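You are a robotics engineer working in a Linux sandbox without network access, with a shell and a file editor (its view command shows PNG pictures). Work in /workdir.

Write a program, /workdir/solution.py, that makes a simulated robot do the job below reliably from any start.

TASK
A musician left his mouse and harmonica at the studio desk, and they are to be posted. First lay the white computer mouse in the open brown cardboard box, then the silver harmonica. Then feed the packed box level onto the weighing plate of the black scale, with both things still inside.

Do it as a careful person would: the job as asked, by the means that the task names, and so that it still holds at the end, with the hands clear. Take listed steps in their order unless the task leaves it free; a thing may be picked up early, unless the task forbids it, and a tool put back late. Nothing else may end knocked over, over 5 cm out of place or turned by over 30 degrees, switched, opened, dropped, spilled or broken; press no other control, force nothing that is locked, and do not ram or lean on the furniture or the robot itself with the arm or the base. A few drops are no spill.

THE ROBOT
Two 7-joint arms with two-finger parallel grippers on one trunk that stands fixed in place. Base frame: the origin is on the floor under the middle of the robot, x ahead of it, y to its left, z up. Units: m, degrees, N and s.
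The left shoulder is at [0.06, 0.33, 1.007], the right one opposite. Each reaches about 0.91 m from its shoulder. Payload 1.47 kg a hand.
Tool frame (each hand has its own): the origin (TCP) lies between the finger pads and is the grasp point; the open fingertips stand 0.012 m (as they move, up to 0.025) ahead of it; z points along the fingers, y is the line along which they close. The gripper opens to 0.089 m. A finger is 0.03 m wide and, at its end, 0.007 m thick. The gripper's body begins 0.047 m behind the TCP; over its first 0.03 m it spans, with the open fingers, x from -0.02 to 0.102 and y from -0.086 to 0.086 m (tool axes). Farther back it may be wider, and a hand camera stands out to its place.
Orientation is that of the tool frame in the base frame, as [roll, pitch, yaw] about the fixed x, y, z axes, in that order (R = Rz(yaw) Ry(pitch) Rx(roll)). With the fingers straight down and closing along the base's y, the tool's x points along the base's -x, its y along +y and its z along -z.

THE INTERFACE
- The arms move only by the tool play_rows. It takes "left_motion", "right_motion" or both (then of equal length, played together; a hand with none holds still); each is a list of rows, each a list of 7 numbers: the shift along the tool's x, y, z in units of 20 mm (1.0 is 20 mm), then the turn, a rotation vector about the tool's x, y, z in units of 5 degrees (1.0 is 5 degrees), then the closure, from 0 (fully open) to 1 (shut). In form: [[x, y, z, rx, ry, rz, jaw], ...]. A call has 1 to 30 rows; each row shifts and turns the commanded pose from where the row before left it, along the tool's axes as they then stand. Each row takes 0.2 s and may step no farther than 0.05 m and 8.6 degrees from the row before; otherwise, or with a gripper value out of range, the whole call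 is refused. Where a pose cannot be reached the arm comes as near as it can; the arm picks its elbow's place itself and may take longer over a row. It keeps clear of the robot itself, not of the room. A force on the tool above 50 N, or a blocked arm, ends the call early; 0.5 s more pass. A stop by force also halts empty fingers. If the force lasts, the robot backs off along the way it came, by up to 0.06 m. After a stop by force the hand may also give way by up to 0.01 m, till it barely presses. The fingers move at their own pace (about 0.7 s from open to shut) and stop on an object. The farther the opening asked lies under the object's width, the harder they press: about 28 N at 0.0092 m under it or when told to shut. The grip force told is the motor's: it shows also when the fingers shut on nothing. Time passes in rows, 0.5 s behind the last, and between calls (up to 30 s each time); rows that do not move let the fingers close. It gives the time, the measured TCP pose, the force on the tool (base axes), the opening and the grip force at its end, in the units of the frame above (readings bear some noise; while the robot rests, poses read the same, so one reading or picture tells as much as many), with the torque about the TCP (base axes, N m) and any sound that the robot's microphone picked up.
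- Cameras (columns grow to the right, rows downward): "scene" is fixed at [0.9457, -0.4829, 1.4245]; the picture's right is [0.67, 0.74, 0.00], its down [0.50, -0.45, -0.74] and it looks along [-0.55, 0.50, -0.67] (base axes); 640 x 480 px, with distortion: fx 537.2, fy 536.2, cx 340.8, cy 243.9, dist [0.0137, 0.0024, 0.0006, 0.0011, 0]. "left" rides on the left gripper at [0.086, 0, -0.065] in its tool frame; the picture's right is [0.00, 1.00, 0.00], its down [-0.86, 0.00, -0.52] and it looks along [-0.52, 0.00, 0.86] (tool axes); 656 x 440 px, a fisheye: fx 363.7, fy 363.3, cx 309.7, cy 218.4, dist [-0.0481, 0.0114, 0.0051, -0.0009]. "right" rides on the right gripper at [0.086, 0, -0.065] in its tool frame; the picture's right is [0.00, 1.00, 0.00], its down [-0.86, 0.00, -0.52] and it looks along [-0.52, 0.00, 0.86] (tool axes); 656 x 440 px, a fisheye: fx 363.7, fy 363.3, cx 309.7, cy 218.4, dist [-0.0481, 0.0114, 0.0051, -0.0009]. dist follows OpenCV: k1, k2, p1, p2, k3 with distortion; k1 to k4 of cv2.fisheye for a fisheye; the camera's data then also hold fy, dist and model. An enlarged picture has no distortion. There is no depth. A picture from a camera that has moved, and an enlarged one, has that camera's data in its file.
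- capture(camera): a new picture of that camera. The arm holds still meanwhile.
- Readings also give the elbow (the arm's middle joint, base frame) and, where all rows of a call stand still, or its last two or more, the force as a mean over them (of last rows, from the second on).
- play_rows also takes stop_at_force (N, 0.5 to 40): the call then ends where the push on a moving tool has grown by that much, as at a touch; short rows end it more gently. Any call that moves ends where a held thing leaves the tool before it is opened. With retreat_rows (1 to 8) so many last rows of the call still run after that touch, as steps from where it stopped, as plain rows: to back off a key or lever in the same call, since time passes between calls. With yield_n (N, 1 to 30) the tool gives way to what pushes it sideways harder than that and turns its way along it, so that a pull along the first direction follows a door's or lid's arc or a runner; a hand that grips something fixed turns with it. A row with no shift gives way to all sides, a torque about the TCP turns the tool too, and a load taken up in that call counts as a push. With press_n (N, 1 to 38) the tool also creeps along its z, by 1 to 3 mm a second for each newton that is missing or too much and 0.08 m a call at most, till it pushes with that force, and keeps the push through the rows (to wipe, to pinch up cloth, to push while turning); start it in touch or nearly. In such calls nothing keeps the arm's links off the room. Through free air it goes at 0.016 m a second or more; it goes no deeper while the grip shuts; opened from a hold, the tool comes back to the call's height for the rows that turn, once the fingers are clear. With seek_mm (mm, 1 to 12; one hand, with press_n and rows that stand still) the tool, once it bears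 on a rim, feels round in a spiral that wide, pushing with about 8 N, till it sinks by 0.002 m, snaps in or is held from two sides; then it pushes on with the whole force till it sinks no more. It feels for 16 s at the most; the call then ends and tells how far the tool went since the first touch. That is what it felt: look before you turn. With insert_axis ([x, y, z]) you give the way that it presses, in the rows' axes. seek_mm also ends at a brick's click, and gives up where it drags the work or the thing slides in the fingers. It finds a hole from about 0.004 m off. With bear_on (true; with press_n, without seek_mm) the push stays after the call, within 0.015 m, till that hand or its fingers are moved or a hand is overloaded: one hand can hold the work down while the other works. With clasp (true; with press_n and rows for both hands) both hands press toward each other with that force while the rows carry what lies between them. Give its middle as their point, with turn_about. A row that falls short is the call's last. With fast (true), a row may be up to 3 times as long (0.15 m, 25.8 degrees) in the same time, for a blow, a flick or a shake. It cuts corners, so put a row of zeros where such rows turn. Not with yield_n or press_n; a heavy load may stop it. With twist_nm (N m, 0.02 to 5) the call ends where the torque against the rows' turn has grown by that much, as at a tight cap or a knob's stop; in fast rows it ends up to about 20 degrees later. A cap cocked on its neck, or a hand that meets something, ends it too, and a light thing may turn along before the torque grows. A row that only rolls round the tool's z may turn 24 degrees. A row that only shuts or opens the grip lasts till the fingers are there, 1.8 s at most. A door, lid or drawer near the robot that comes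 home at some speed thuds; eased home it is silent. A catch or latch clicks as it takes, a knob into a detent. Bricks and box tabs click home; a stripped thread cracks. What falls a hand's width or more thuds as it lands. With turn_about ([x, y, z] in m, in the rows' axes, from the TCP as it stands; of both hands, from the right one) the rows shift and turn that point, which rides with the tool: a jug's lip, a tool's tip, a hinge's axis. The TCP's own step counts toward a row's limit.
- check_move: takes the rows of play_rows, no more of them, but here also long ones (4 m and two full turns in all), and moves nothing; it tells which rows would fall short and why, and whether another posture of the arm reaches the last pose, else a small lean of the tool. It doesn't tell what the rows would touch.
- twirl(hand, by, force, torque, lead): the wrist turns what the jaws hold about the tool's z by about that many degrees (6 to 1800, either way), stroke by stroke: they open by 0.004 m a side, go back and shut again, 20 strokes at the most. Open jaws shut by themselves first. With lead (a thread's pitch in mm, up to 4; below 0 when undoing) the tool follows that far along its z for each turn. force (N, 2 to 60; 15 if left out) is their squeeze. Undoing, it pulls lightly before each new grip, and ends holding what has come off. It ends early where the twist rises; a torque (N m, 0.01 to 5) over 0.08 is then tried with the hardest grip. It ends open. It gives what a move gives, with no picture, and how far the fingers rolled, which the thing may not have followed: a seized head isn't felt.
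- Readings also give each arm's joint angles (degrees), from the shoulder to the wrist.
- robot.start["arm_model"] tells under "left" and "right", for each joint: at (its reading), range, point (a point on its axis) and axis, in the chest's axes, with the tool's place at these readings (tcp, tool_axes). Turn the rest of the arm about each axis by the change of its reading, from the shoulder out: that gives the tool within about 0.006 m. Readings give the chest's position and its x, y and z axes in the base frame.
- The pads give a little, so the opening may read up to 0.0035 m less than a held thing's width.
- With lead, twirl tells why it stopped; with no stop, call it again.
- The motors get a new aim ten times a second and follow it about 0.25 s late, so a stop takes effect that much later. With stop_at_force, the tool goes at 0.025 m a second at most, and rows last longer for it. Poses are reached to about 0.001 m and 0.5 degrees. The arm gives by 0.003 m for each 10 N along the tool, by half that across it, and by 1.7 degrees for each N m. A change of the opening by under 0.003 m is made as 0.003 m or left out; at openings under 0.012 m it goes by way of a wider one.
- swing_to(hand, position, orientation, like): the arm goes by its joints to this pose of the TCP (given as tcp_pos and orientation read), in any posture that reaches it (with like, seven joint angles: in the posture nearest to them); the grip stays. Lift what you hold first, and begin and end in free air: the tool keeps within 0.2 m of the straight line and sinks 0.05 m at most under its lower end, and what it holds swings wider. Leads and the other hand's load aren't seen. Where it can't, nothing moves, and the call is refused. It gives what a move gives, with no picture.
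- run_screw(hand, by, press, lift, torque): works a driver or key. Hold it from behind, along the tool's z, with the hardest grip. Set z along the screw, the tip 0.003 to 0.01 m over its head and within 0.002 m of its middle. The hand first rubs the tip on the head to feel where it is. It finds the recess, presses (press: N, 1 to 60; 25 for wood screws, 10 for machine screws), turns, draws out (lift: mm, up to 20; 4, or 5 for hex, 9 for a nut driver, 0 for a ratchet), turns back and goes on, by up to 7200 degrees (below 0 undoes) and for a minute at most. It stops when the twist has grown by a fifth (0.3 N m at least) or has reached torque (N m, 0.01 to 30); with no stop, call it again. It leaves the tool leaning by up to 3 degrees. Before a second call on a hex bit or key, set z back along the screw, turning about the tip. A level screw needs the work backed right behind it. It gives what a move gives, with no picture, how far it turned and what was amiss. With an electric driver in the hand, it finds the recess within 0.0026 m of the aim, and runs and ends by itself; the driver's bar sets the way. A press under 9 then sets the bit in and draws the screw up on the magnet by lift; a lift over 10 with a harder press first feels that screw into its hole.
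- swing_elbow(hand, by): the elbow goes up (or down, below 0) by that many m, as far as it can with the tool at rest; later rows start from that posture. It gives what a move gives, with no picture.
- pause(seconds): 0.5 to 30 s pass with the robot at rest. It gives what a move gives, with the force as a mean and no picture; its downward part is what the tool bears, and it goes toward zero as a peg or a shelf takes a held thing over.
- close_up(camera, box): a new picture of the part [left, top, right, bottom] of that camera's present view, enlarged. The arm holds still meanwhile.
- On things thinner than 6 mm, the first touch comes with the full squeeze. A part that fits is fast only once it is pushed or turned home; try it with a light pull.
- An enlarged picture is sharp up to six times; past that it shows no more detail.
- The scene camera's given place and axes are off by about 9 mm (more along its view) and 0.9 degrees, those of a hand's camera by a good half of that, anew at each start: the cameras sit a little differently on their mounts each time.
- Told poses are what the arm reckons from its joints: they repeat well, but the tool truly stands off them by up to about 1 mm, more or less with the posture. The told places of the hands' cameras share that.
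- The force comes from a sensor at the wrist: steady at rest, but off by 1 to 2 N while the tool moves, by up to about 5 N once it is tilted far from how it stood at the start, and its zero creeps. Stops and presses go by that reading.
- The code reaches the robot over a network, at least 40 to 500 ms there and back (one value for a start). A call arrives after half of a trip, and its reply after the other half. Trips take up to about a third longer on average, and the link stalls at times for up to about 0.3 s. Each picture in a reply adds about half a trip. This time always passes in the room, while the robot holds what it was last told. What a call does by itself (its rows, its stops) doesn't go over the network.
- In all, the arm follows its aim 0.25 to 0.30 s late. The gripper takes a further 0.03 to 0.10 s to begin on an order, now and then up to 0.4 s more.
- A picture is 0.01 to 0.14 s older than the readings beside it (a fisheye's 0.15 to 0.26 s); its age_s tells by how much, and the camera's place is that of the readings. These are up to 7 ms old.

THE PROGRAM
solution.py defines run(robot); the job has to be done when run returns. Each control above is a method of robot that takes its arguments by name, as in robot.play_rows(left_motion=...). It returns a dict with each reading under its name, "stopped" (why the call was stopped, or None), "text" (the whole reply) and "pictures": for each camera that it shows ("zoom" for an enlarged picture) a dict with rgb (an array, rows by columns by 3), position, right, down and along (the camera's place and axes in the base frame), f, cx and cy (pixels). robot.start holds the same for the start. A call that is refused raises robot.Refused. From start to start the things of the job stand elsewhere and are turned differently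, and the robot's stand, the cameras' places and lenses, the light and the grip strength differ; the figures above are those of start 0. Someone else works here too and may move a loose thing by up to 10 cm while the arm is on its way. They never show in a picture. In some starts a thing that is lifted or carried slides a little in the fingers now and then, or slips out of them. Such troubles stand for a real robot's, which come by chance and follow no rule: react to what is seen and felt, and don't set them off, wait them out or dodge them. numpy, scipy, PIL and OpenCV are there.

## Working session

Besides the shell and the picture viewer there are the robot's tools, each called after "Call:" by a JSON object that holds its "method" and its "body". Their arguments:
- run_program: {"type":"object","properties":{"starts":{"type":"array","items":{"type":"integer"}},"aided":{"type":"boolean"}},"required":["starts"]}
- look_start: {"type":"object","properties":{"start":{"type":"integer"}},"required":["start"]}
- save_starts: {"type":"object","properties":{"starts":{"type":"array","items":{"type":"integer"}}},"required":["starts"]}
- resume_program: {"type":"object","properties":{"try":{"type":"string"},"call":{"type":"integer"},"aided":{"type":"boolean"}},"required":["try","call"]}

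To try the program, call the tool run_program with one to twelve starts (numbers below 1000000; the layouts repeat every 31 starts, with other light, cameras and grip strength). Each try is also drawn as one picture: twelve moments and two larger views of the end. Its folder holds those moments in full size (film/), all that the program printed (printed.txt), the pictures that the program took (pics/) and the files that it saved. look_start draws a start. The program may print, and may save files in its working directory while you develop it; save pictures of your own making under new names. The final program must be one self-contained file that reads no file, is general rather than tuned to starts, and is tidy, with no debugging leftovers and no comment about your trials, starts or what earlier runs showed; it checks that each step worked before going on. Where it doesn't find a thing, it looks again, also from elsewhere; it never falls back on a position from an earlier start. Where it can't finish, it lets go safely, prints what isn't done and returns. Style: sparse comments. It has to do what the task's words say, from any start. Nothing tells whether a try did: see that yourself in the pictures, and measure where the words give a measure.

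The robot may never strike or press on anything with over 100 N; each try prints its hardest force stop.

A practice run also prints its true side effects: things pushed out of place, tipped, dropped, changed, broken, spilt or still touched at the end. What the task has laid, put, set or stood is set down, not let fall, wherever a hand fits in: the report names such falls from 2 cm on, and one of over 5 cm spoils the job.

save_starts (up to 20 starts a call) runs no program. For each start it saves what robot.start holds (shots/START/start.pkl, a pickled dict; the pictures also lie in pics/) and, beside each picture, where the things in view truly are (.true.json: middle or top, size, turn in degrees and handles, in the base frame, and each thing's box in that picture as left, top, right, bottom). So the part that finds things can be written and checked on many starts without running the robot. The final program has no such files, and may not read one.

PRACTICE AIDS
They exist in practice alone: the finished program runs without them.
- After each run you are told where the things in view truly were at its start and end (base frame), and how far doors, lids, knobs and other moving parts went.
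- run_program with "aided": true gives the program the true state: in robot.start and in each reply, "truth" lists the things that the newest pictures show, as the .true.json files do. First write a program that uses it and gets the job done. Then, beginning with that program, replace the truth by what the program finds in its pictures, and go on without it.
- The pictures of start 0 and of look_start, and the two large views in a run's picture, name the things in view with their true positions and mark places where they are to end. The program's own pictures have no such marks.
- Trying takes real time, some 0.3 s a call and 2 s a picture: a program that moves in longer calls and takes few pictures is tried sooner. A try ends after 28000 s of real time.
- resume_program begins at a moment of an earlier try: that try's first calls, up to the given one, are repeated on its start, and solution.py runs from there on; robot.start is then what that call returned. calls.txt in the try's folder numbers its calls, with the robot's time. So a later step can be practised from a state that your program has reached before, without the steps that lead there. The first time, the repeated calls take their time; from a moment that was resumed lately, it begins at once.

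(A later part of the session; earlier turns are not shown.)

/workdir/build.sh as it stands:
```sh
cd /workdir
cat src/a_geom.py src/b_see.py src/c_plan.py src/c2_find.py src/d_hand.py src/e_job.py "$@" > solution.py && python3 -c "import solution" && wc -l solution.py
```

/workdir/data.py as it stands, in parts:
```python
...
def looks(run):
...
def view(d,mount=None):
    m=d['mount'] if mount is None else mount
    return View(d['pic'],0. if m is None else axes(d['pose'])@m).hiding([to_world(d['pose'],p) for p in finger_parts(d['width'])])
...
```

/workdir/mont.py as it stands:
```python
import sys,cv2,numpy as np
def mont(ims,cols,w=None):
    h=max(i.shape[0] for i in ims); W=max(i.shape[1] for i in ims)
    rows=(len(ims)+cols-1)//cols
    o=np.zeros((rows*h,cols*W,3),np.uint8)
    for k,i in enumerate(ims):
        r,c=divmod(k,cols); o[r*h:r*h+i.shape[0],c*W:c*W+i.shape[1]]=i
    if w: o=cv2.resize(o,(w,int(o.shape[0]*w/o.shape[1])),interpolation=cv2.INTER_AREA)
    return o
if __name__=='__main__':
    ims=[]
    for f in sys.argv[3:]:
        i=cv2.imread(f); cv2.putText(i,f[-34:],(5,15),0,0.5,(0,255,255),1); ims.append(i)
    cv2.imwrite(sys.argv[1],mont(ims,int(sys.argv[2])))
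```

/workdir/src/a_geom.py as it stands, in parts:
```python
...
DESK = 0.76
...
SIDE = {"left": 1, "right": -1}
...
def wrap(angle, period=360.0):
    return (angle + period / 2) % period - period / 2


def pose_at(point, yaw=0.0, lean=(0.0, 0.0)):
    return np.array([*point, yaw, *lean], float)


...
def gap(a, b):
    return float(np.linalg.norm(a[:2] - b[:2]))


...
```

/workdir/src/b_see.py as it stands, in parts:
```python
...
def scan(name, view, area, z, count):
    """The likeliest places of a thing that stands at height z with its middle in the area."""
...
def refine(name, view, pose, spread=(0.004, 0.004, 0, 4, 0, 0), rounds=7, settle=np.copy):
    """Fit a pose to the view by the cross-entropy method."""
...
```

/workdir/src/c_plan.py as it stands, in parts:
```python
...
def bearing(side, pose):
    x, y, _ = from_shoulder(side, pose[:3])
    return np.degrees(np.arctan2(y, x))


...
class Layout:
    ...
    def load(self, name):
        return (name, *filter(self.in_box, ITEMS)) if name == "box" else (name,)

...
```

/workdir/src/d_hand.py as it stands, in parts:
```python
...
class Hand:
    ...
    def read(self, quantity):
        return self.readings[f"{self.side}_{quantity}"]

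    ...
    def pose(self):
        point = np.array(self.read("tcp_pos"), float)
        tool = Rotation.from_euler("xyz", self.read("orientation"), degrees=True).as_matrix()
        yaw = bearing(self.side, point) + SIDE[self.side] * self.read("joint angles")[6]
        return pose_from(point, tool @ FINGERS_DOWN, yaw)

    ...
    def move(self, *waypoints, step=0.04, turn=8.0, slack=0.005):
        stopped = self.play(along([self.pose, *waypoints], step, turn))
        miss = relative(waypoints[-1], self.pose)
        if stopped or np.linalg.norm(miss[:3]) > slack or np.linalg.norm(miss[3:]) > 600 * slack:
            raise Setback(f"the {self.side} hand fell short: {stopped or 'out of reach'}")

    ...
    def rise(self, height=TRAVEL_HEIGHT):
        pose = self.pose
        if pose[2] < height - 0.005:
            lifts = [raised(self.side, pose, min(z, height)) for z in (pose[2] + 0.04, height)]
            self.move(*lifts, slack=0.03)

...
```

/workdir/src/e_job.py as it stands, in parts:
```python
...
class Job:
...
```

```bash
cd /workdir && python3 - <<'E'
import glob,re,pickle,numpy as np
s=pickle.load(open(sorted(glob.glob('shots/*/start.pkl'))[0],'rb'))
print([ (j['range']) for j in s['arm_model']['left']['joints']] if 'joints' in s['arm_model']['left'] else s['arm_model']['left'])
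for r in sorted(glob.glob('runs/010_*')+glob.glob('runs/009_*')+glob.glob('runs/007_*')):
    o={'l':[], 'r':[]}
    for l in open(r+'/moves.txt'):
        m=re.match(r'(\S+) (\S) .*? J(\[.*?\])',l)
        if m and l[0]!='#': o[m[2]].append(eval(m[3]))
    print(r[5:],*['%s J0 %s J1[%d %d] J3[%d %d] J5[%d %d] J7[%d %d]'%(h,np.int32(J[0][:3]).tolist(),*np.c_[np.min(J,0),np.max(J,0)][[0,2,4,6]].ravel()) for h,J in o.items()])
E
```

```text
{'at': [92.93, -38.32, -64.6, 118.78, -34.5, 81.65, -140.24], 'range': [[-175.0, 175.0], [-116.0, 118.0], [-175.0, 175.0], [-3.0, 181.0], [-175.0, 175.0], [-95.0, 178.0], [-175.0, 175.0]], 'point': [[0.06, 0.33, 0.0], [0.06, 0.33, 0.0], [0.0693, 0.5115, 0.2299], [0.1157, 0.4914, 0.2438], [0.4113, 0.3023, 0.2575], [0.4113, 0.3023, 0.2575], [0.4698, 0.2537, 0.1606]], 'axis': [[0.0, 0.0, -1.0], [0.9987, -0.0511, 0.0], [-0.0317, -0.6193, -0.7845], [0.4646, 0.6858, -0.5602], [-0.7603, 0.6332, 0.1446], [0.64, 0.7684, 0.0003], [-0.0007, 0.0001, 1.0]], 'slides': [False, False, False, False, False, False, False], 'tcp': [0.4699, 0.2536, 0.0108], 'tool_axes': [[-1.0, 0.0005, -0.0007], [0.0005, 1.0, -0.0001], [0.0007, -0.0001, -1.0]]}
007_start0 l J0 [94, -35, -60] J1[48 108] J3[-72 -30] J5[-30 27] J7[-156 29] r J0 [46, -16, -8] J1[25 122] J3[-110 -8] J5[-12 60] J7[-169 17]
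007_start12 l J0 [20, 1, 8] J1[-4 32] J3[1 14] J5[-20 2] J7[-162 48] r J0 [81, -32, -49] J1[40 89] J3[-63 -28] J5[-28 56] J7[-173 -59]
007_start14 l J0 [71, -30, -39] J1[44 83] J3[-65 -27] J5[-26 45] J7[-156 92] r J0 [66, -21, -35] J1[38 101] J3[-74 -24] J5[-20 56] J7[-157 39]
007_start17 l J0 [37, -11, -10] J1[9 37] J3[-15 4] J5[-5 0] J7[-161 23] r J0 [65, -30, -35] J1[14 68] J3[-47 -4] J5[-21 52] J7[-159 120]
007_start18 l J0 [28, -4, 3] J1[19 52] J3[-11 3] J5[-7 7] J7[-161 120] r J0 [74, -40, -40] J1[44 87] J3[-61 -23] J5[-29 58] J7[-159 109]
007_start20 l J0 [47, -12, -19] J1[15 47] J3[-21 8] J5[-10 6] J7[-157 29] r J0 [88, -40, -48] J1[49 148] J3[-135 -33] J5[-28 49] J7[-169 -25]
007_start23 l J0 [67, -34, -37] J1[41 82] J3[-84 -26] J5[-26 66] J7[-169 94] r J0 [48, -19, -11] J1[12 50] J3[-43 -11] J5[-16 57] J7[-164 92]
007_start26 l J0 [24, 4, 12] J1[16 38] J3[-14 29] J5[-14 4] J7[-159 -30] r J0 [-66, -38, 46] J1[-66 52] J3[-27 51] J5[-52 32] J7[-142 162]
007_start28 l J0 [39, -14, -13] J1[23 42] J3[-18 -2] J5[-10 -1] J7[-160 36] r J0 [-56, 32, 88] J1[-125 5] J3[14 147] J5[-36 76] J7[-161 81]
007_start29 l J0 [14, 4, 17] J1[1 32] J3[0 20] J5[-15 4] J7[-163 -132] r J0 [-61, -26, 40] J1[-61 22] J3[-15 64] J5[-21 31] J7[-160 163]
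009_start3 l J0 [27, -3, 4] J1[-70 27] J3[-4 25] J5[-31 42] J7[-164 63] r J0 [80, -32, -44] J1[43 115] J3[-70 -27] J5[-38 42] J7[-143 129]
009_start5 l J0 [40, -10, -12] J1[-50 40] J3[-15 16] J5[-9 35] J7[-160 71] r J0 [82, -34, -49] J1[20 88] J3[-52 -4] J5[-27 21] J7[-176 100]
009_start6 l J0 [16, 0, 10] J1[-72 26] J3[-1 29] J5[-6 43] J7[-163 63] r J0 [108, -31, -83] J1[64 170] J3[-138 -32] J5[-60 -13] J7[-156 72]
009_start7 l J0 [41, -8, -12] J1[-45 41] J3[-16 14] J5[-11 34] J7[-158 73] r J0 [78, -37, -43] J1[42 154] J3[-139 -31] J5[-25 75] J7[-168 56]
010_start31 l J0 [73, -22, -40] J1[-32 74] J3[-51 6] J5[-26 29] J7[-160 85] r J0 [64, -12, -33] J1[-36 88] J3[-56 10] J5[-19 33] J7[-159 93]
010_start32 l J0 [40, -11, -1] J1[-72 40] J3[-14 31] J5[-7 43] J7[-162 63] r J0 [118, -38, -87] J1[58 173] J3[-137 -35] J5[-55 -12] J7[-154 119]
010_start43 l J0 [49, -14, -10] J1[-63 49] J3[-23 23] J5[-9 40] J7[-162 68] r J0 [75, -42, -40] J1[38 159] J3[-128 -30] J5[-36 62] J7[-176 46]
010_start45 l J0 [71, -29, -39] J1[-25 83] J3[-64 2] J5[-29 44] J7[-176 92] r J0 [61, -26, -23] J1[-36 61] J3[-38 11] J5[-18 28] J7[-160 92]
010_start47 l J0 [82, -33, -46] J1[-40 94] J3[-70 10] J5[-23 32] J7[-176 81] r J0 [58, -24, -20] J1[-38 58] J3[-34 12] J5[-17 31] J7[-160 136]
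010_start48 l J0 [47, -12, -19] J1[-52 47] J3[-23 16] J5[-9 37] J7[-161 75] r J0 [66, -20, -36] J1[29 67] J3[-54 -16] J5[-20 56] J7[-158 116]
010_start49 l J0 [44, -9, -15] J1[-74 65] J3[-28 38] J5[-15 44] J7[-164 112] r J0 [84, -18, -67] J1[-119 84] J3[-67 132] J5[-40 60] J7[-165 140]
010_start51 l J0 [76, -20, -48] J1[-34 78] J3[-48 7] J5[-20 30] J7[-157 80] r J0 [65, -12, -34] J1[40 94] J3[-57 -23] J5[-20 23] J7[-150 9]
010_start54 l J0 [82, -45, -43] J1[27 176] J3[-141 -25] J5[-83 -3] J7[-148 152] r J0 [30, -7, -1] J1[10 68] J3[-36 -1] J5[-16 31] J7[-163 121]
010_start57 l J0 [36, -10, 3] J1[-60 45] J3[-34 35] J5[-18 36] J7[-158 66] r J0 [105, -30, -83] J1[5 105] J3[-83 8] J5[-57 27] J7[-158 149]
010_start59 l J0 [31, -7, -2] J1[-57 38] J3[-14 19] J5[-6 38] J7[-162 71] r J0 [82, -24, -47] J1[51 137] J3[-121 -31] J5[-25 66] J7[-166 83]
010_start60 l J0 [36, -10, 3] J1[-50 36] J3[-27 16] J5[-15 35] J7[-159 70] r J0 [77, -38, -42] J1[13 86] J3[-56 -4] J5[-24 41] J7[-169 136]
```

```bash
cd /workdir && cat > t14.py <<'E'
exec(open('data.py').read())
from multiprocessing import Pool
def one(r):
    out=[]
    for d in looks(r):
        if d['tags'][0] not in('confirm','look_from') or 'harmonica' not in d['fresh']: continue
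        t=d['truth']['harmonica'];p=pose_at((*t['centre'][:2],t['foot_top_z'][0]),t['yaw']);h=t['foot_top_z'][1]-t['foot_top_z'][0]
        if d['tags'][0]=='confirm' and gap(d['pose'],p)>.05: continue
        v=view(d);row=[r[5:],d['f'][-7:-4],d['tags'][0],h,gap(v.position,p)/(v.position[2]-DESK)]
        for m in('harmonica','upturned'):
            c=[refine(m,v,s) for s in [p]+scan(m,v,(p[0]-.03,p[0]+.03,p[1]-.03,p[1]+.03),p[2],2)]
            s=max(c,key=lambda s:s.quality);row+=[s.quality,s.seen,gap(s.pose,p)*1e3,abs(wrap(s.pose[3]-p[3],180))]
        out.append(row)
    return out
if __name__=='__main__':
    R=sorted(glob.glob('runs/00[6789]_*')+glob.glob('runs/01*_*'))
    O=sum(Pool().map(one,R),[]);pickle.dump(O,open('v/t14.pkl','wb'))
    for tag in('confirm','look_from'):
        F=np.array([o[4:] for o in O if o[2]==tag and o[3]<.021 and o[6]>.8 and o[4]<.8])
        print(tag,'flat n',len(F),'flat q pct',np.percentile(F[:,1],[0,2,5,25,50]).round(2),'err',np.percentile(F[:,3:5],[50,95,100],0).round(0).T.tolist(),'up q',np.percentile(F[:,5],[5,50,95]).round(2),'up-flat',np.percentile(F[:,5]-F[:,1],[50,90,100]).round(2))
    for o in O:
        if o[3]>=.021 and o[6]>.7 and o[4]<1: print(*o[:3],'h%.3f sl%.1f flat q%.2f %.1f e%.0f %.0f  up q%.2f %.1f e%.0f %.0f'%tuple(o[3:]))
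E
nproc; time python3 t14.py
```

```text
2
confirm flat n 55 flat q pct [0.65 0.69 0.73 0.86 0.91] err [[2.0, 4.0, 5.0], [1.0, 2.0, 3.0]] up q [0.84 0.95 0.98] up-flat [0.05 0.13 0.26]
look_from flat n 134 flat q pct [0.65 0.75 0.83 0.88 0.9 ] err [[3.0, 6.0, 7.0], [1.0, 2.0, 4.0]] up q [0.74 0.83 0.91] up-flat [-0.07  0.01  0.11]
007_start26 017 look_from h0.025 sl0.7 flat q0.71 1.0 e3 10  up q0.67 1.0 e13 14
007_start26 019 confirm h0.025 sl0.5 flat q0.76 1.0 e14 1  up q0.89 1.0 e7 14
007_start26 020 confirm h0.025 sl0.9 flat q0.67 0.9 e23 1  up q0.84 0.7 e7 12
007_start26 023 look_from h0.025 sl0.4 flat q0.87 1.0 e6 2  up q0.79 1.0 e7 13
007_start26 024 look_from h0.025 sl0.7 flat q0.19 1.0 e2 8  up q0.64 1.0 e9 8
007_start26 029 look_from h0.025 sl0.6 flat q0.34 1.0 e10 13  up q0.68 1.0 e7 0
008_start4 017 look_from h0.025 sl0.9 flat q0.65 1.0 e7 8  up q0.87 1.0 e3 3
008_start4 019 confirm h0.025 sl0.6 flat q0.29 1.0 e3 1  up q0.96 0.9 e2 3
008_start4 021 look_from h0.025 sl0.7 flat q0.64 1.0 e7 2  up q0.85 1.0 e8 11
008_start4 024 look_from h0.025 sl0.6 flat q0.58 1.0 e9 1  up q0.92 1.0 e1 1
008_start4 025 look_from h0.025 sl0.9 flat q0.58 1.0 e10 3  up q0.90 1.0 e7 14
008_start4 026 confirm h0.025 sl0.5 flat q0.32 1.0 e8 5  up q0.89 1.0 e3 2
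008_start4 030 look_from h0.025 sl0.4 flat q0.68 1.0 e3 1  up q0.93 1.0 e2 0
008_start4 031 look_from h0.025 sl0.6 flat q0.12 1.0 e11 2  up q0.85 1.0 e1 0
008_start4 033 look_from h0.025 sl0.5 flat q0.13 1.0 e12 3  up q0.90 1.0 e2 2
008_start4 034 confirm h0.025 sl0.5 flat q0.52 1.0 e10 2  up q0.92 1.0 e2 2
008_start4 035 confirm h0.025 sl0.9 flat q0.67 0.9 e15 1  up q0.98 0.7 e4 4
008_start4 037 confirm h0.025 sl0.5 flat q0.46 1.0 e7 3  up q0.94 1.0 e2 4
008_start4 038 confirm h0.025 sl0.9 flat q0.73 0.9 e19 1  up q0.91 0.7 e2 5
008_start4 039 look_from h0.025 sl0.8 flat q0.67 1.0 e7 6  up q0.87 1.0 e0 2
008_start4 042 look_from h0.025 sl0.6 flat q0.50 1.0 e3 12  up q0.93 1.0 e3 2
008_start4 043 look_from h0.025 sl0.9 flat q0.30 1.0 e2 0  up q0.87 1.0 e1 2
008_start4 044 confirm h0.025 sl0.5 flat q0.48 1.0 e3 0  up q0.92 1.0 e1 0
008_start4 048 look_from h0.025 sl0.4 flat q0.64 1.0 e4 1  up q0.90 1.0 e2 1
008_start4 049 look_from h0.025 sl0.6 flat q0.14 1.0 e8 2  up q0.85 1.0 e2 0
008_start4 051 look_from h0.025 sl0.5 flat q0.09 1.0 e8 2  up q0.89 1.0 e3 1
008_start4 052 confirm h0.025 sl0.5 flat q0.46 1.0 e9 5  up q0.92 1.0 e2 3
008_start4 053 confirm h0.025 sl0.9 flat q0.73 0.9 e14 2  up q0.65 0.7 e30 52
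008_start4 055 confirm h0.025 sl0.5 flat q0.45 1.0 e9 1  up q0.93 1.0 e2 4
008_start4 056 confirm h0.025 sl0.9 flat q0.72 0.9 e15 1  up q0.99 0.7 e4 4
008_start4 057 look_from h0.025 sl0.8 flat q0.70 1.0 e6 3  up q0.89 1.0 e3 0
008_start4 060 look_from h0.025 sl0.6 flat q0.50 1.0 e9 3  up q0.93 1.0 e2 1
008_start4 061 look_from h0.025 sl0.9 flat q0.38 1.0 e5 12  up q0.88 1.0 e6 13
008_start4 062 confirm h0.025 sl0.5 flat q0.48 1.0 e2 0  up q0.90 1.0 e1 1
008_start4 065 confirm h0.025 sl0.5 flat q0.57 1.0 e8 1  up q0.90 1.0 e2 2
008_start4 067 look_from h0.025 sl0.7 flat q0.63 1.0 e6 3  up q0.84 1.0 e3 2
008_start4 070 look_from h0.025 sl0.6 flat q0.26 1.0 e9 3  up q0.93 1.0 e2 1
008_start4 071 look_from h0.025 sl0.9 flat q0.21 1.0 e4 1  up q0.86 1.0 e8 16
008_start4 072 confirm h0.025 sl0.5 flat q0.51 1.0 e6 0  up q0.95 1.0 e2 1
008_start4 073 confirm h0.025 sl0.9 flat q0.54 0.9 e21 5  up q0.86 0.7 e2 7
010_start43 032 look_from h0.025 sl0.7 flat q0.82 1.0 e11 1  up q0.92 1.0 e3 2
010_start43 033 look_from h0.025 sl1.0 flat q0.46 1.0 e11 10  up q0.76 1.0 e3 1
010_start43 034 confirm h0.025 sl0.3 flat q0.53 1.0 e4 1  up q0.96 1.0 e3 4
010_start43 038 look_from h0.025 sl0.4 flat q0.07 1.0 e5 7  up q0.89 1.0 e2 0
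010_start43 039 look_from h0.025 sl0.8 flat q0.36 1.0 e13 2  up q0.86 1.0 e3 0
010_start43 043 look_from h0.025 sl0.6 flat q0.11 1.0 e9 3  up q0.92 1.0 e2 0
010_start49 031 look_from h0.031 sl0.4 flat q0.92 1.0 e3 1  up q0.92 1.0 e13 2
010_start49 032 look_from h0.031 sl0.8 flat q0.87 1.0 e7 5  up q0.86 1.0 e5 1
010_start49 036 look_from h0.031 sl0.6 flat q0.56 1.0 e6 2  up q0.69 1.0 e9 9
010_start49 038 look_from h0.031 sl0.9 flat q0.55 1.0 e5 2  up q0.82 0.7 e7 22
010_start49 039 look_from h0.031 sl0.6 flat q0.62 1.0 e5 2  up q0.72 1.0 e11 2
010_start49 041 look_from h0.031 sl1.0 flat q0.53 1.0 e26 20  up q0.78 0.7 e2 20
010_start49 043 look_from h0.031 sl0.3 flat q0.81 1.0 e5 2  up q0.95 1.0 e13 0
010_start49 045 look_from h0.031 sl0.6 flat q0.54 1.0 e37 64  up q0.66 1.0 e12 2
010_start49 046 look_from h0.031 sl0.9 flat q0.54 1.0 e7 0  up q0.83 0.7 e7 23
010_start49 048 look_from h0.031 sl0.3 flat q0.79 1.0 e5 0  up q0.90 1.0 e13 1
010_start57 034 look_from h0.029 sl0.9 flat q0.53 1.0 e8 5  up q0.74 1.0 e15 31
010_start57 035 look_from h0.029 sl0.3 flat q0.93 1.0 e4 3  up q0.81 1.0 e10 9
real	1m10.148s
user	2m6.770s
sys	0m2.064s
```

```bash
cd /workdir && cat > src/x_post.py <<'E'

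def run(robot):
    job=Job(robot)
    def show(tag,h,r=None):
        if r: h.readings.update(r)
        print(tag,h.side[0],'%.1f'%h.readings['time_s'],np.round(h.read('joint angles')).astype(int).tolist(),np.round(h.pose,3)[:4].tolist(),np.round(h.read('elbow'),2).tolist(),(r or {}).get('stopped') or '')
    for h in job.hands.values():
        h.rise(1.1);h.move(pose_at((0.33, 0.22 * SIDE[h.side], 1.12), h.pose[3]),slack=.05)
        show('home',h)
        if h.side=='left':
            r=robot.swing_elbow(hand=h.side,by=0.3);show('elbow',h,r);print(r['text'][:200])
        else:
            p=h.pose;b=bearing(h.side,p);s=SIDE[h.side]
            r=robot.swing_to(hand=h.side,position=h.read('tcp_pos'),orientation=h.read('orientation'),like=[-s*b,-20,0,110,0,90,s*(p[3]-b)]);show('swing',h,r);print(r['text'][:200])
        for q in ((.6,-.0*SIDE[h.side],1.0),(.3,.3*SIDE[h.side],1.0),(.5,.18*SIDE[h.side],1.12),(.32,.45*SIDE[h.side],1.1)):
            h.move(pose_at(q,h.pose[3]),slack=.05);show('move',h)
E
sh build.sh src/x_post.py
```

```text
1240 solution.py
```

Call:
{"method": "run_program", "body": {"starts": [54,32,28], "aided": true}}

```text
start 54: the program ran to its end; ended at 35 s after 14 calls; force stops 0; side effects: none; picture: runs/011_start54/film.png
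truly, at the start (base frame, m): computer mouse middle [0.615, 0.375, 0.776], turned -78.0 degrees; mailing box top [0.57, 0.088, 0.763], turned 9.0 degrees; harmonica middle [0.838, -0.071, 0.769], turned -73.0 degrees; mailing box middle [0.57, 0.088, 0.78], turned 9.0 degrees; kitchen scale pan top [0.618, -0.15, 0.778], turned -90.0 degrees; kitchen scale tare button middle [0.514, -0.205, 0.779], slid to -0.0 (shut 0.0, open 0.002); kitchen scale middle [0.6, -0.15, 0.769], turned -90.0 degrees; first red patch lead plug middle [0.76, -0.223, 0.766], turned -1.0 degrees; round mouse pad middle [0.637, 0.385, 0.761], turned -90.0 degrees
truly, at the end (base frame, m): computer mouse middle [0.615, 0.375, 0.776], turned -78.0 degrees; mailing box top [0.57, 0.088, 0.763], turned 9.0 degrees; harmonica middle [0.838, -0.071, 0.769], turned -73.0 degrees; mailing box middle [0.57, 0.088, 0.78], turned 9.0 degrees; kitchen scale pan top [0.618, -0.15, 0.778], turned -90.0 degrees; kitchen scale tare button middle [0.514, -0.205, 0.779], slid to -0.0 (shut 0.0, open 0.002)
truly, parts that move: kitchen scale tare button slides from 0 (shut) to 2 (open) mm: -0 at the start, -0 to -0 on the way, -0 at the end; computer power button slides from 0 (shut) to 3 (open) mm: -0 at the start, -0 to -0 on the way, -0 at the end; computer record button slides from 0 (shut) to 3 (open) mm: -0 at the start, -0 to -0 on the way, -0 at the end
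home l 2.8 [80, -47, -33, 122, -24, 100, -128] [0.33, 0.22, 1.119, -179.9] [0.06, 0.52, 1.24] 
elbow l 4.6 [44, -36, -14, 123, -8, 93, -148] [0.33, 0.22, 1.12, -180.0] [-0.03, 0.43, 1.27] 
time_s: 4.6
left_tcp_pos: [0.3304, 0.2203, 1.1197]
left_orientation: [179.9, 0.1, -180.0]
left_ft_force: [0.1, -0.1, 0.0]
left_ft_torque: [0.01, 0.02, 0.0]
left_gripper_width: 0.0887
left_finger_force
move l 7.8 [41, 35, -15, 65, 8, 82, -153] [0.6, 0.0, 0.999, -180.0] [0.23, 0.2, 1.22] 
move l 11.1 [35, -52, -20, 150, -16, 81, -155] [0.299, 0.299, 1.0, -180.0] [-0.1, 0.46, 1.23] 
move l 13.6 [44, -1, -25, 93, 0, 88, -161] [0.502, 0.18, 1.12, -179.999] [0.1, 0.32, 1.3] 
move l 16.5 [44, -56, -37, 125, -31, 102, -167] [0.319, 0.451, 1.1, -180.0] [-0.08, 0.5, 1.21] 
home r 20.2 [28, -35, -4, 123, -2, 92, -155] [0.331, -0.22, 1.12, 180.0] [-0.05, -0.39, 1.28] 
swing r 21.6 [30, -35, -6, 123, -3, 92, -154] [0.331, -0.219, 1.12, 180.0] [-0.05, -0.4, 1.28] 
time_s: 21.6
left_tcp_pos: [0.3189, 0.4503, 1.1]
left_orientation: [180.0, 0.2, 180.0]
left_ft_force: [0.3, -0.2, 0.0]
left_ft_torque: [0.04, 0.04, 0.0]
left_gripper_width: 0.0887
left_finger_force: 0
move r 25.4 [33, 33, -2, 65, 1, 81, -149] [0.6, -0.002, 1.002, 180.0] [0.23, -0.22, 1.22] 
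move r 28.6 [23, -50, -12, 151, -9, 79, -163] [0.299, -0.3, 0.998, 180.0] [-0.11, -0.42, 1.23] 
move r 31.2 [30, -1, -11, 93, 0, 88, -161] [0.502, -0.178, 1.119, 180.0] [0.1, -0.32, 1.3] 
move r 34.8 [35, -50, -34, 125, -26, 99, -172] [0.32, -0.45, 1.102, 180.0] [-0.08, -0.47, 1.23]

start 32: the program ran to its end; ended at 33 s after 14 calls; force stops 0; side effects: none; picture: runs/011_start32/film.png
truly, at the start (base frame, m): computer mouse middle [0.565, 0.225, 0.776], turned -78.0 degrees; mailing box top [0.502, -0.062, 0.763], turned 29.0 degrees; harmonica middle [0.72, -0.196, 0.769], turned 97.0 degrees; mailing box middle [0.502, -0.062, 0.78], turned 29.0 degrees; kitchen scale pan top [0.568, -0.3, 0.778], turned -90.0 degrees; kitchen scale middle [0.55, -0.3, 0.769], turned -90.0 degrees; kitchen scale tare button middle [0.464, -0.355, 0.779], slid to -0.0 (shut 0.0, open 0.002); first red patch lead plug middle [0.71, -0.373, 0.766], turned -1.0 degrees; first blue patch lead plug middle [0.78, -0.383, 0.766], turned -1.0 degrees; computer power button middle [0.814, -0.156, 0.844], slid to -0.0 (shut 0.0, open 0.003); red patch lead middle [0.73, -0.54, 0.764]; computer record button middle [0.814, -0.156, 0.797], slid to -0.0 (shut 0.0, open 0.003); round mouse pad middle [0.587, 0.235, 0.761], turned -90.0 degrees; cable tester test button middle [0.892, -0.47, 0.814], slid to -0.0 (shut 0.0, open 0.003); blue patch lead middle [0.8, -0.55, 0.764]; small video monitor middle [0.717, 0.102, 0.838], turned -92.0 degrees
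truly, at the end (base frame, m): computer mouse middle [0.565, 0.225, 0.776], turned -78.0 degrees; mailing box top [0.502, -0.062, 0.763], turned 29.0 degrees; harmonica middle [0.72, -0.196, 0.769], turned 97.0 degrees; mailing box middle [0.502, -0.062, 0.78], turned 29.0 degrees; kitchen scale pan top [0.568, -0.3, 0.778], turned -90.0 degrees; kitchen scale tare button middle [0.464, -0.355, 0.779], slid to -0.0 (shut 0.0, open 0.002); kitchen scale middle [0.55, -0.3, 0.769], turned -90.0 degrees; computer keyboard middle [0.588, 0.562, 0.765], turned -87.0 degrees
truly, parts that move: kitchen scale tare button slides from 0 (shut) to 2 (open) mm: -0 at the start, -0 to -0 on the way, -0 at the end; computer power button slides from 0 (shut) to 3 (open) mm: -0 at the start, -0 to -0 on the way, -0 at the end; computer record button slides from 0 (shut) to 3 (open) mm: -0 at the start, -0 to -0 on the way, -0 at the end; cable tester test button slides from 0 (shut) to 3 (open) mm: -0 at the start, -0 to -0 on the way, -0 at the end
home l 3.0 [35, -35, -8, 123, -5, 92, -152] [0.33, 0.221, 1.119, -180.0] [-0.04, 0.41, 1.28] 
elbow l 3.9 [35, -35, -8, 123, -5, 92, -152] [0.33, 0.22, 1.12, -180.0] [-0.04, 0.41, 1.28] 
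time_s: 3.9
left_tcp_pos: [0.33, 0.22, 1.1196]
left_orientation: [179.9, 0.0, 180.0]
left_ft_force: [0.2, 0.0, -0.2]
left_ft_torque: [0.0, 0.03, 0.01]
left_gripper_width: 0.0888
left_finger_force: 0.1
move l 7.3 [35, 34, -6, 64, 4, 82, -150] [0.6, 0.0, 1.001, -180.0] [0.23, 0.21, 1.22] 
move l 10.9 [27, -50, -15, 150, -12, 80, -160] [0.3, 0.3, 0.999, -180.0] [-0.11, 0.43, 1.23] 
move l 13.7 [35, -2, -16, 94, 0, 88, -161] [0.5, 0.182, 1.12, -180.0] [0.1, 0.32, 1.3] 
move l 16.3 [39, -53, -36, 125, -28, 100, -170] [0.319, 0.45, 1.099, -180.0] [-0.08, 0.49, 1.22] 
home r 19.9 [84, -49, -34, 121, -26, 101, -126] [0.33, -0.22, 1.119, 179.9] [0.07, -0.52, 1.23] 
swing r 21.8 [30, -35, -5, 123, -3, 92, -154] [0.329, -0.22, 1.119, 179.7] [-0.05, -0.4, 1.28] 
time_s: 21.8
left_tcp_pos: [0.3188, 0.45, 1.1]
left_orientation: [-179.9, 0.1, -180.0]
left_ft_force: [0.3, 0.6, -0.3]
left_ft_torque: [-0.08, 0.04, -0.02]
left_gripper_width: 0.0888
left_finger_force
move r 25.2 [32, 34, -1, 65, 1, 82, -149] [0.599, 0.002, 1.002, 179.8] [0.23, -0.22, 1.22] 
move r 28.2 [22, -50, -11, 150, -9, 79, -163] [0.3, -0.3, 1.0, 179.8] [-0.11, -0.41, 1.23] 
move r 30.2 [29, -1, -10, 93, 0, 88, -161] [0.5, -0.18, 1.12, 179.8] [0.1, -0.32, 1.3] 
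move r 32.7 [35, -50, -35, 126, -26, 98, -173] [0.32, -0.451, 1.098, 179.9] [-0.09, -0.47, 1.23]

start 28: the program ran to its end; ended at 37 s after 14 calls; force stops 0; side effects: none; picture: runs/011_start28/film.png
truly, at the start (base frame, m): computer mouse middle [0.565, 0.225, 0.776], turned -78.0 degrees; mailing box top [0.497, -0.026, 0.763], turned 80.0 degrees; harmonica middle [0.767, -0.103, 0.769], turned -143.0 degrees; mailing box middle [0.497, -0.026, 0.78], turned 80.0 degrees; kitchen scale pan top [0.568, -0.3, 0.778], turned -90.0 degrees; kitchen scale middle [0.55, -0.3, 0.769], turned -90.0 degrees; kitchen scale tare button middle [0.464, -0.355, 0.779], slid to -0.0 (shut 0.0, open 0.002); first red patch lead plug middle [0.71, -0.373, 0.766], turned -1.0 degrees; round mouse pad middle [0.587, 0.235, 0.761], turned -90.0 degrees; computer power button middle [0.814, -0.156, 0.844], slid to -0.0 (shut 0.0, open 0.003); computer record button middle [0.814, -0.156, 0.797], slid to -0.0 (shut 0.0, open 0.003); first blue patch lead plug middle [0.78, -0.383, 0.766], turned -1.0 degrees; small video monitor middle [0.717, 0.102, 0.838], turned -92.0 degrees; red patch lead middle [0.73, -0.54, 0.764]; cable tester test button middle [0.892, -0.47, 0.814], slid to -0.0 (shut 0.0, open 0.003); blue patch lead middle [0.8, -0.55, 0.764]
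truly, at the end (base frame, m): computer mouse middle [0.565, 0.225, 0.776], turned -78.0 degrees; mailing box top [0.497, -0.026, 0.763], turned 80.0 degrees; harmonica middle [0.767, -0.103, 0.769], turned -143.0 degrees; mailing box middle [0.497, -0.026, 0.78], turned 80.0 degrees; kitchen scale pan top [0.568, -0.3, 0.778], turned -90.0 degrees; kitchen scale tare button middle [0.464, -0.355, 0.779], slid to -0.0 (shut 0.0, open 0.002); kitchen scale middle [0.55, -0.3, 0.769], turned -90.0 degrees; computer keyboard middle [0.588, 0.562, 0.765], turned -87.0 degrees
truly, parts that move: kitchen scale tare button slides from 0 (shut) to 2 (open) mm: -0 at the start, -0 to -0 on the way, -0 at the end; computer power button slides from 0 (shut) to 3 (open) mm: -0 at the start, -0 to -0 on the way, -0 at the end; computer record button slides from 0 (shut) to 3 (open) mm: -0 at the start, -0 to -0 on the way, -0 at the end; cable tester test button slides from 0 (shut) to 3 (open) mm: -0 at the start, -0 to -0 on the way, -0 at the end
home l 3.0 [38, -36, -10, 123, -6, 92, -151] [0.329, 0.22, 1.12, -180.0] [-0.04, 0.42, 1.27] 
elbow l 4.0 [38, -36, -10, 123, -6, 92, -151] [0.329, 0.22, 1.12, -180.0] [-0.04, 0.42, 1.27] 
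time_s: 4.0
left_tcp_pos: [0.3293, 0.2198, 1.1197]
left_orientation: [180.0, 0.0, 180.0]
left_ft_force: [0.1, 0.1, 0.0]
left_ft_torque: [-0.01, 0.02, 0.0]
left_gripper_width: 0.0887
left_finger_force:
move l 6.7 [37, 34, -9, 64, 5, 82, -151] [0.601, -0.0, 1.001, -180.0] [0.23, 0.21, 1.22] 
move l 10.3 [30, -51, -16, 150, -13, 80, -158] [0.3, 0.299, 1.0, -180.0] [-0.1, 0.44, 1.23] 
move l 12.6 [38, -2, -19, 94, -1, 88, -161] [0.5, 0.18, 1.12, -180.0] [0.1, 0.32, 1.3] 
move l 15.0 [40, -54, -36, 125, -29, 101, -169] [0.32, 0.451, 1.099, -180.1] [-0.08, 0.49, 1.22] 
home r 20.1 [-97, 48, 146, 121, -25, 101, -127] [0.33, -0.22, 1.121, 180.0] [0.07, -0.52, 1.24] 
swing r 24.3 [30, -35, -5, 122, -3, 92, -155] [0.331, -0.22, 1.121, 180.2] [-0.05, -0.4, 1.28] 
time_s: 24.3
left_tcp_pos: [0.3199, 0.4506, 1.0992]
left_orientation: [180.0, 0.0, 179.9]
left_ft_force: [0.1, 0.2, 0.3]
left_ft_torque: [-0.02, 0.0, 0.0]
left_gripper_width: 0.0887
left_finger_force:
move r 27.8 [32, 34, -1, 65, 0, 82, -149] [0.601, -0.001, 1.0, 180.1] [0.24, -0.22, 1.22] 
move r 31.4 [23, -50, -11, 150, -9, 80, -163] [0.299, -0.299, 1.001, 180.1] [-0.11, -0.41, 1.23] 
move r 34.3 [29, -2, -10, 94, 0, 88, -161] [0.5, -0.181, 1.12, 180.1] [0.1, -0.32, 1.3] 
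move r 36.8 [34, -51, -34, 126, -26, 98, -173] [0.318, -0.449, 1.098, 180.2] [-0.09, -0.47, 1.23]
```

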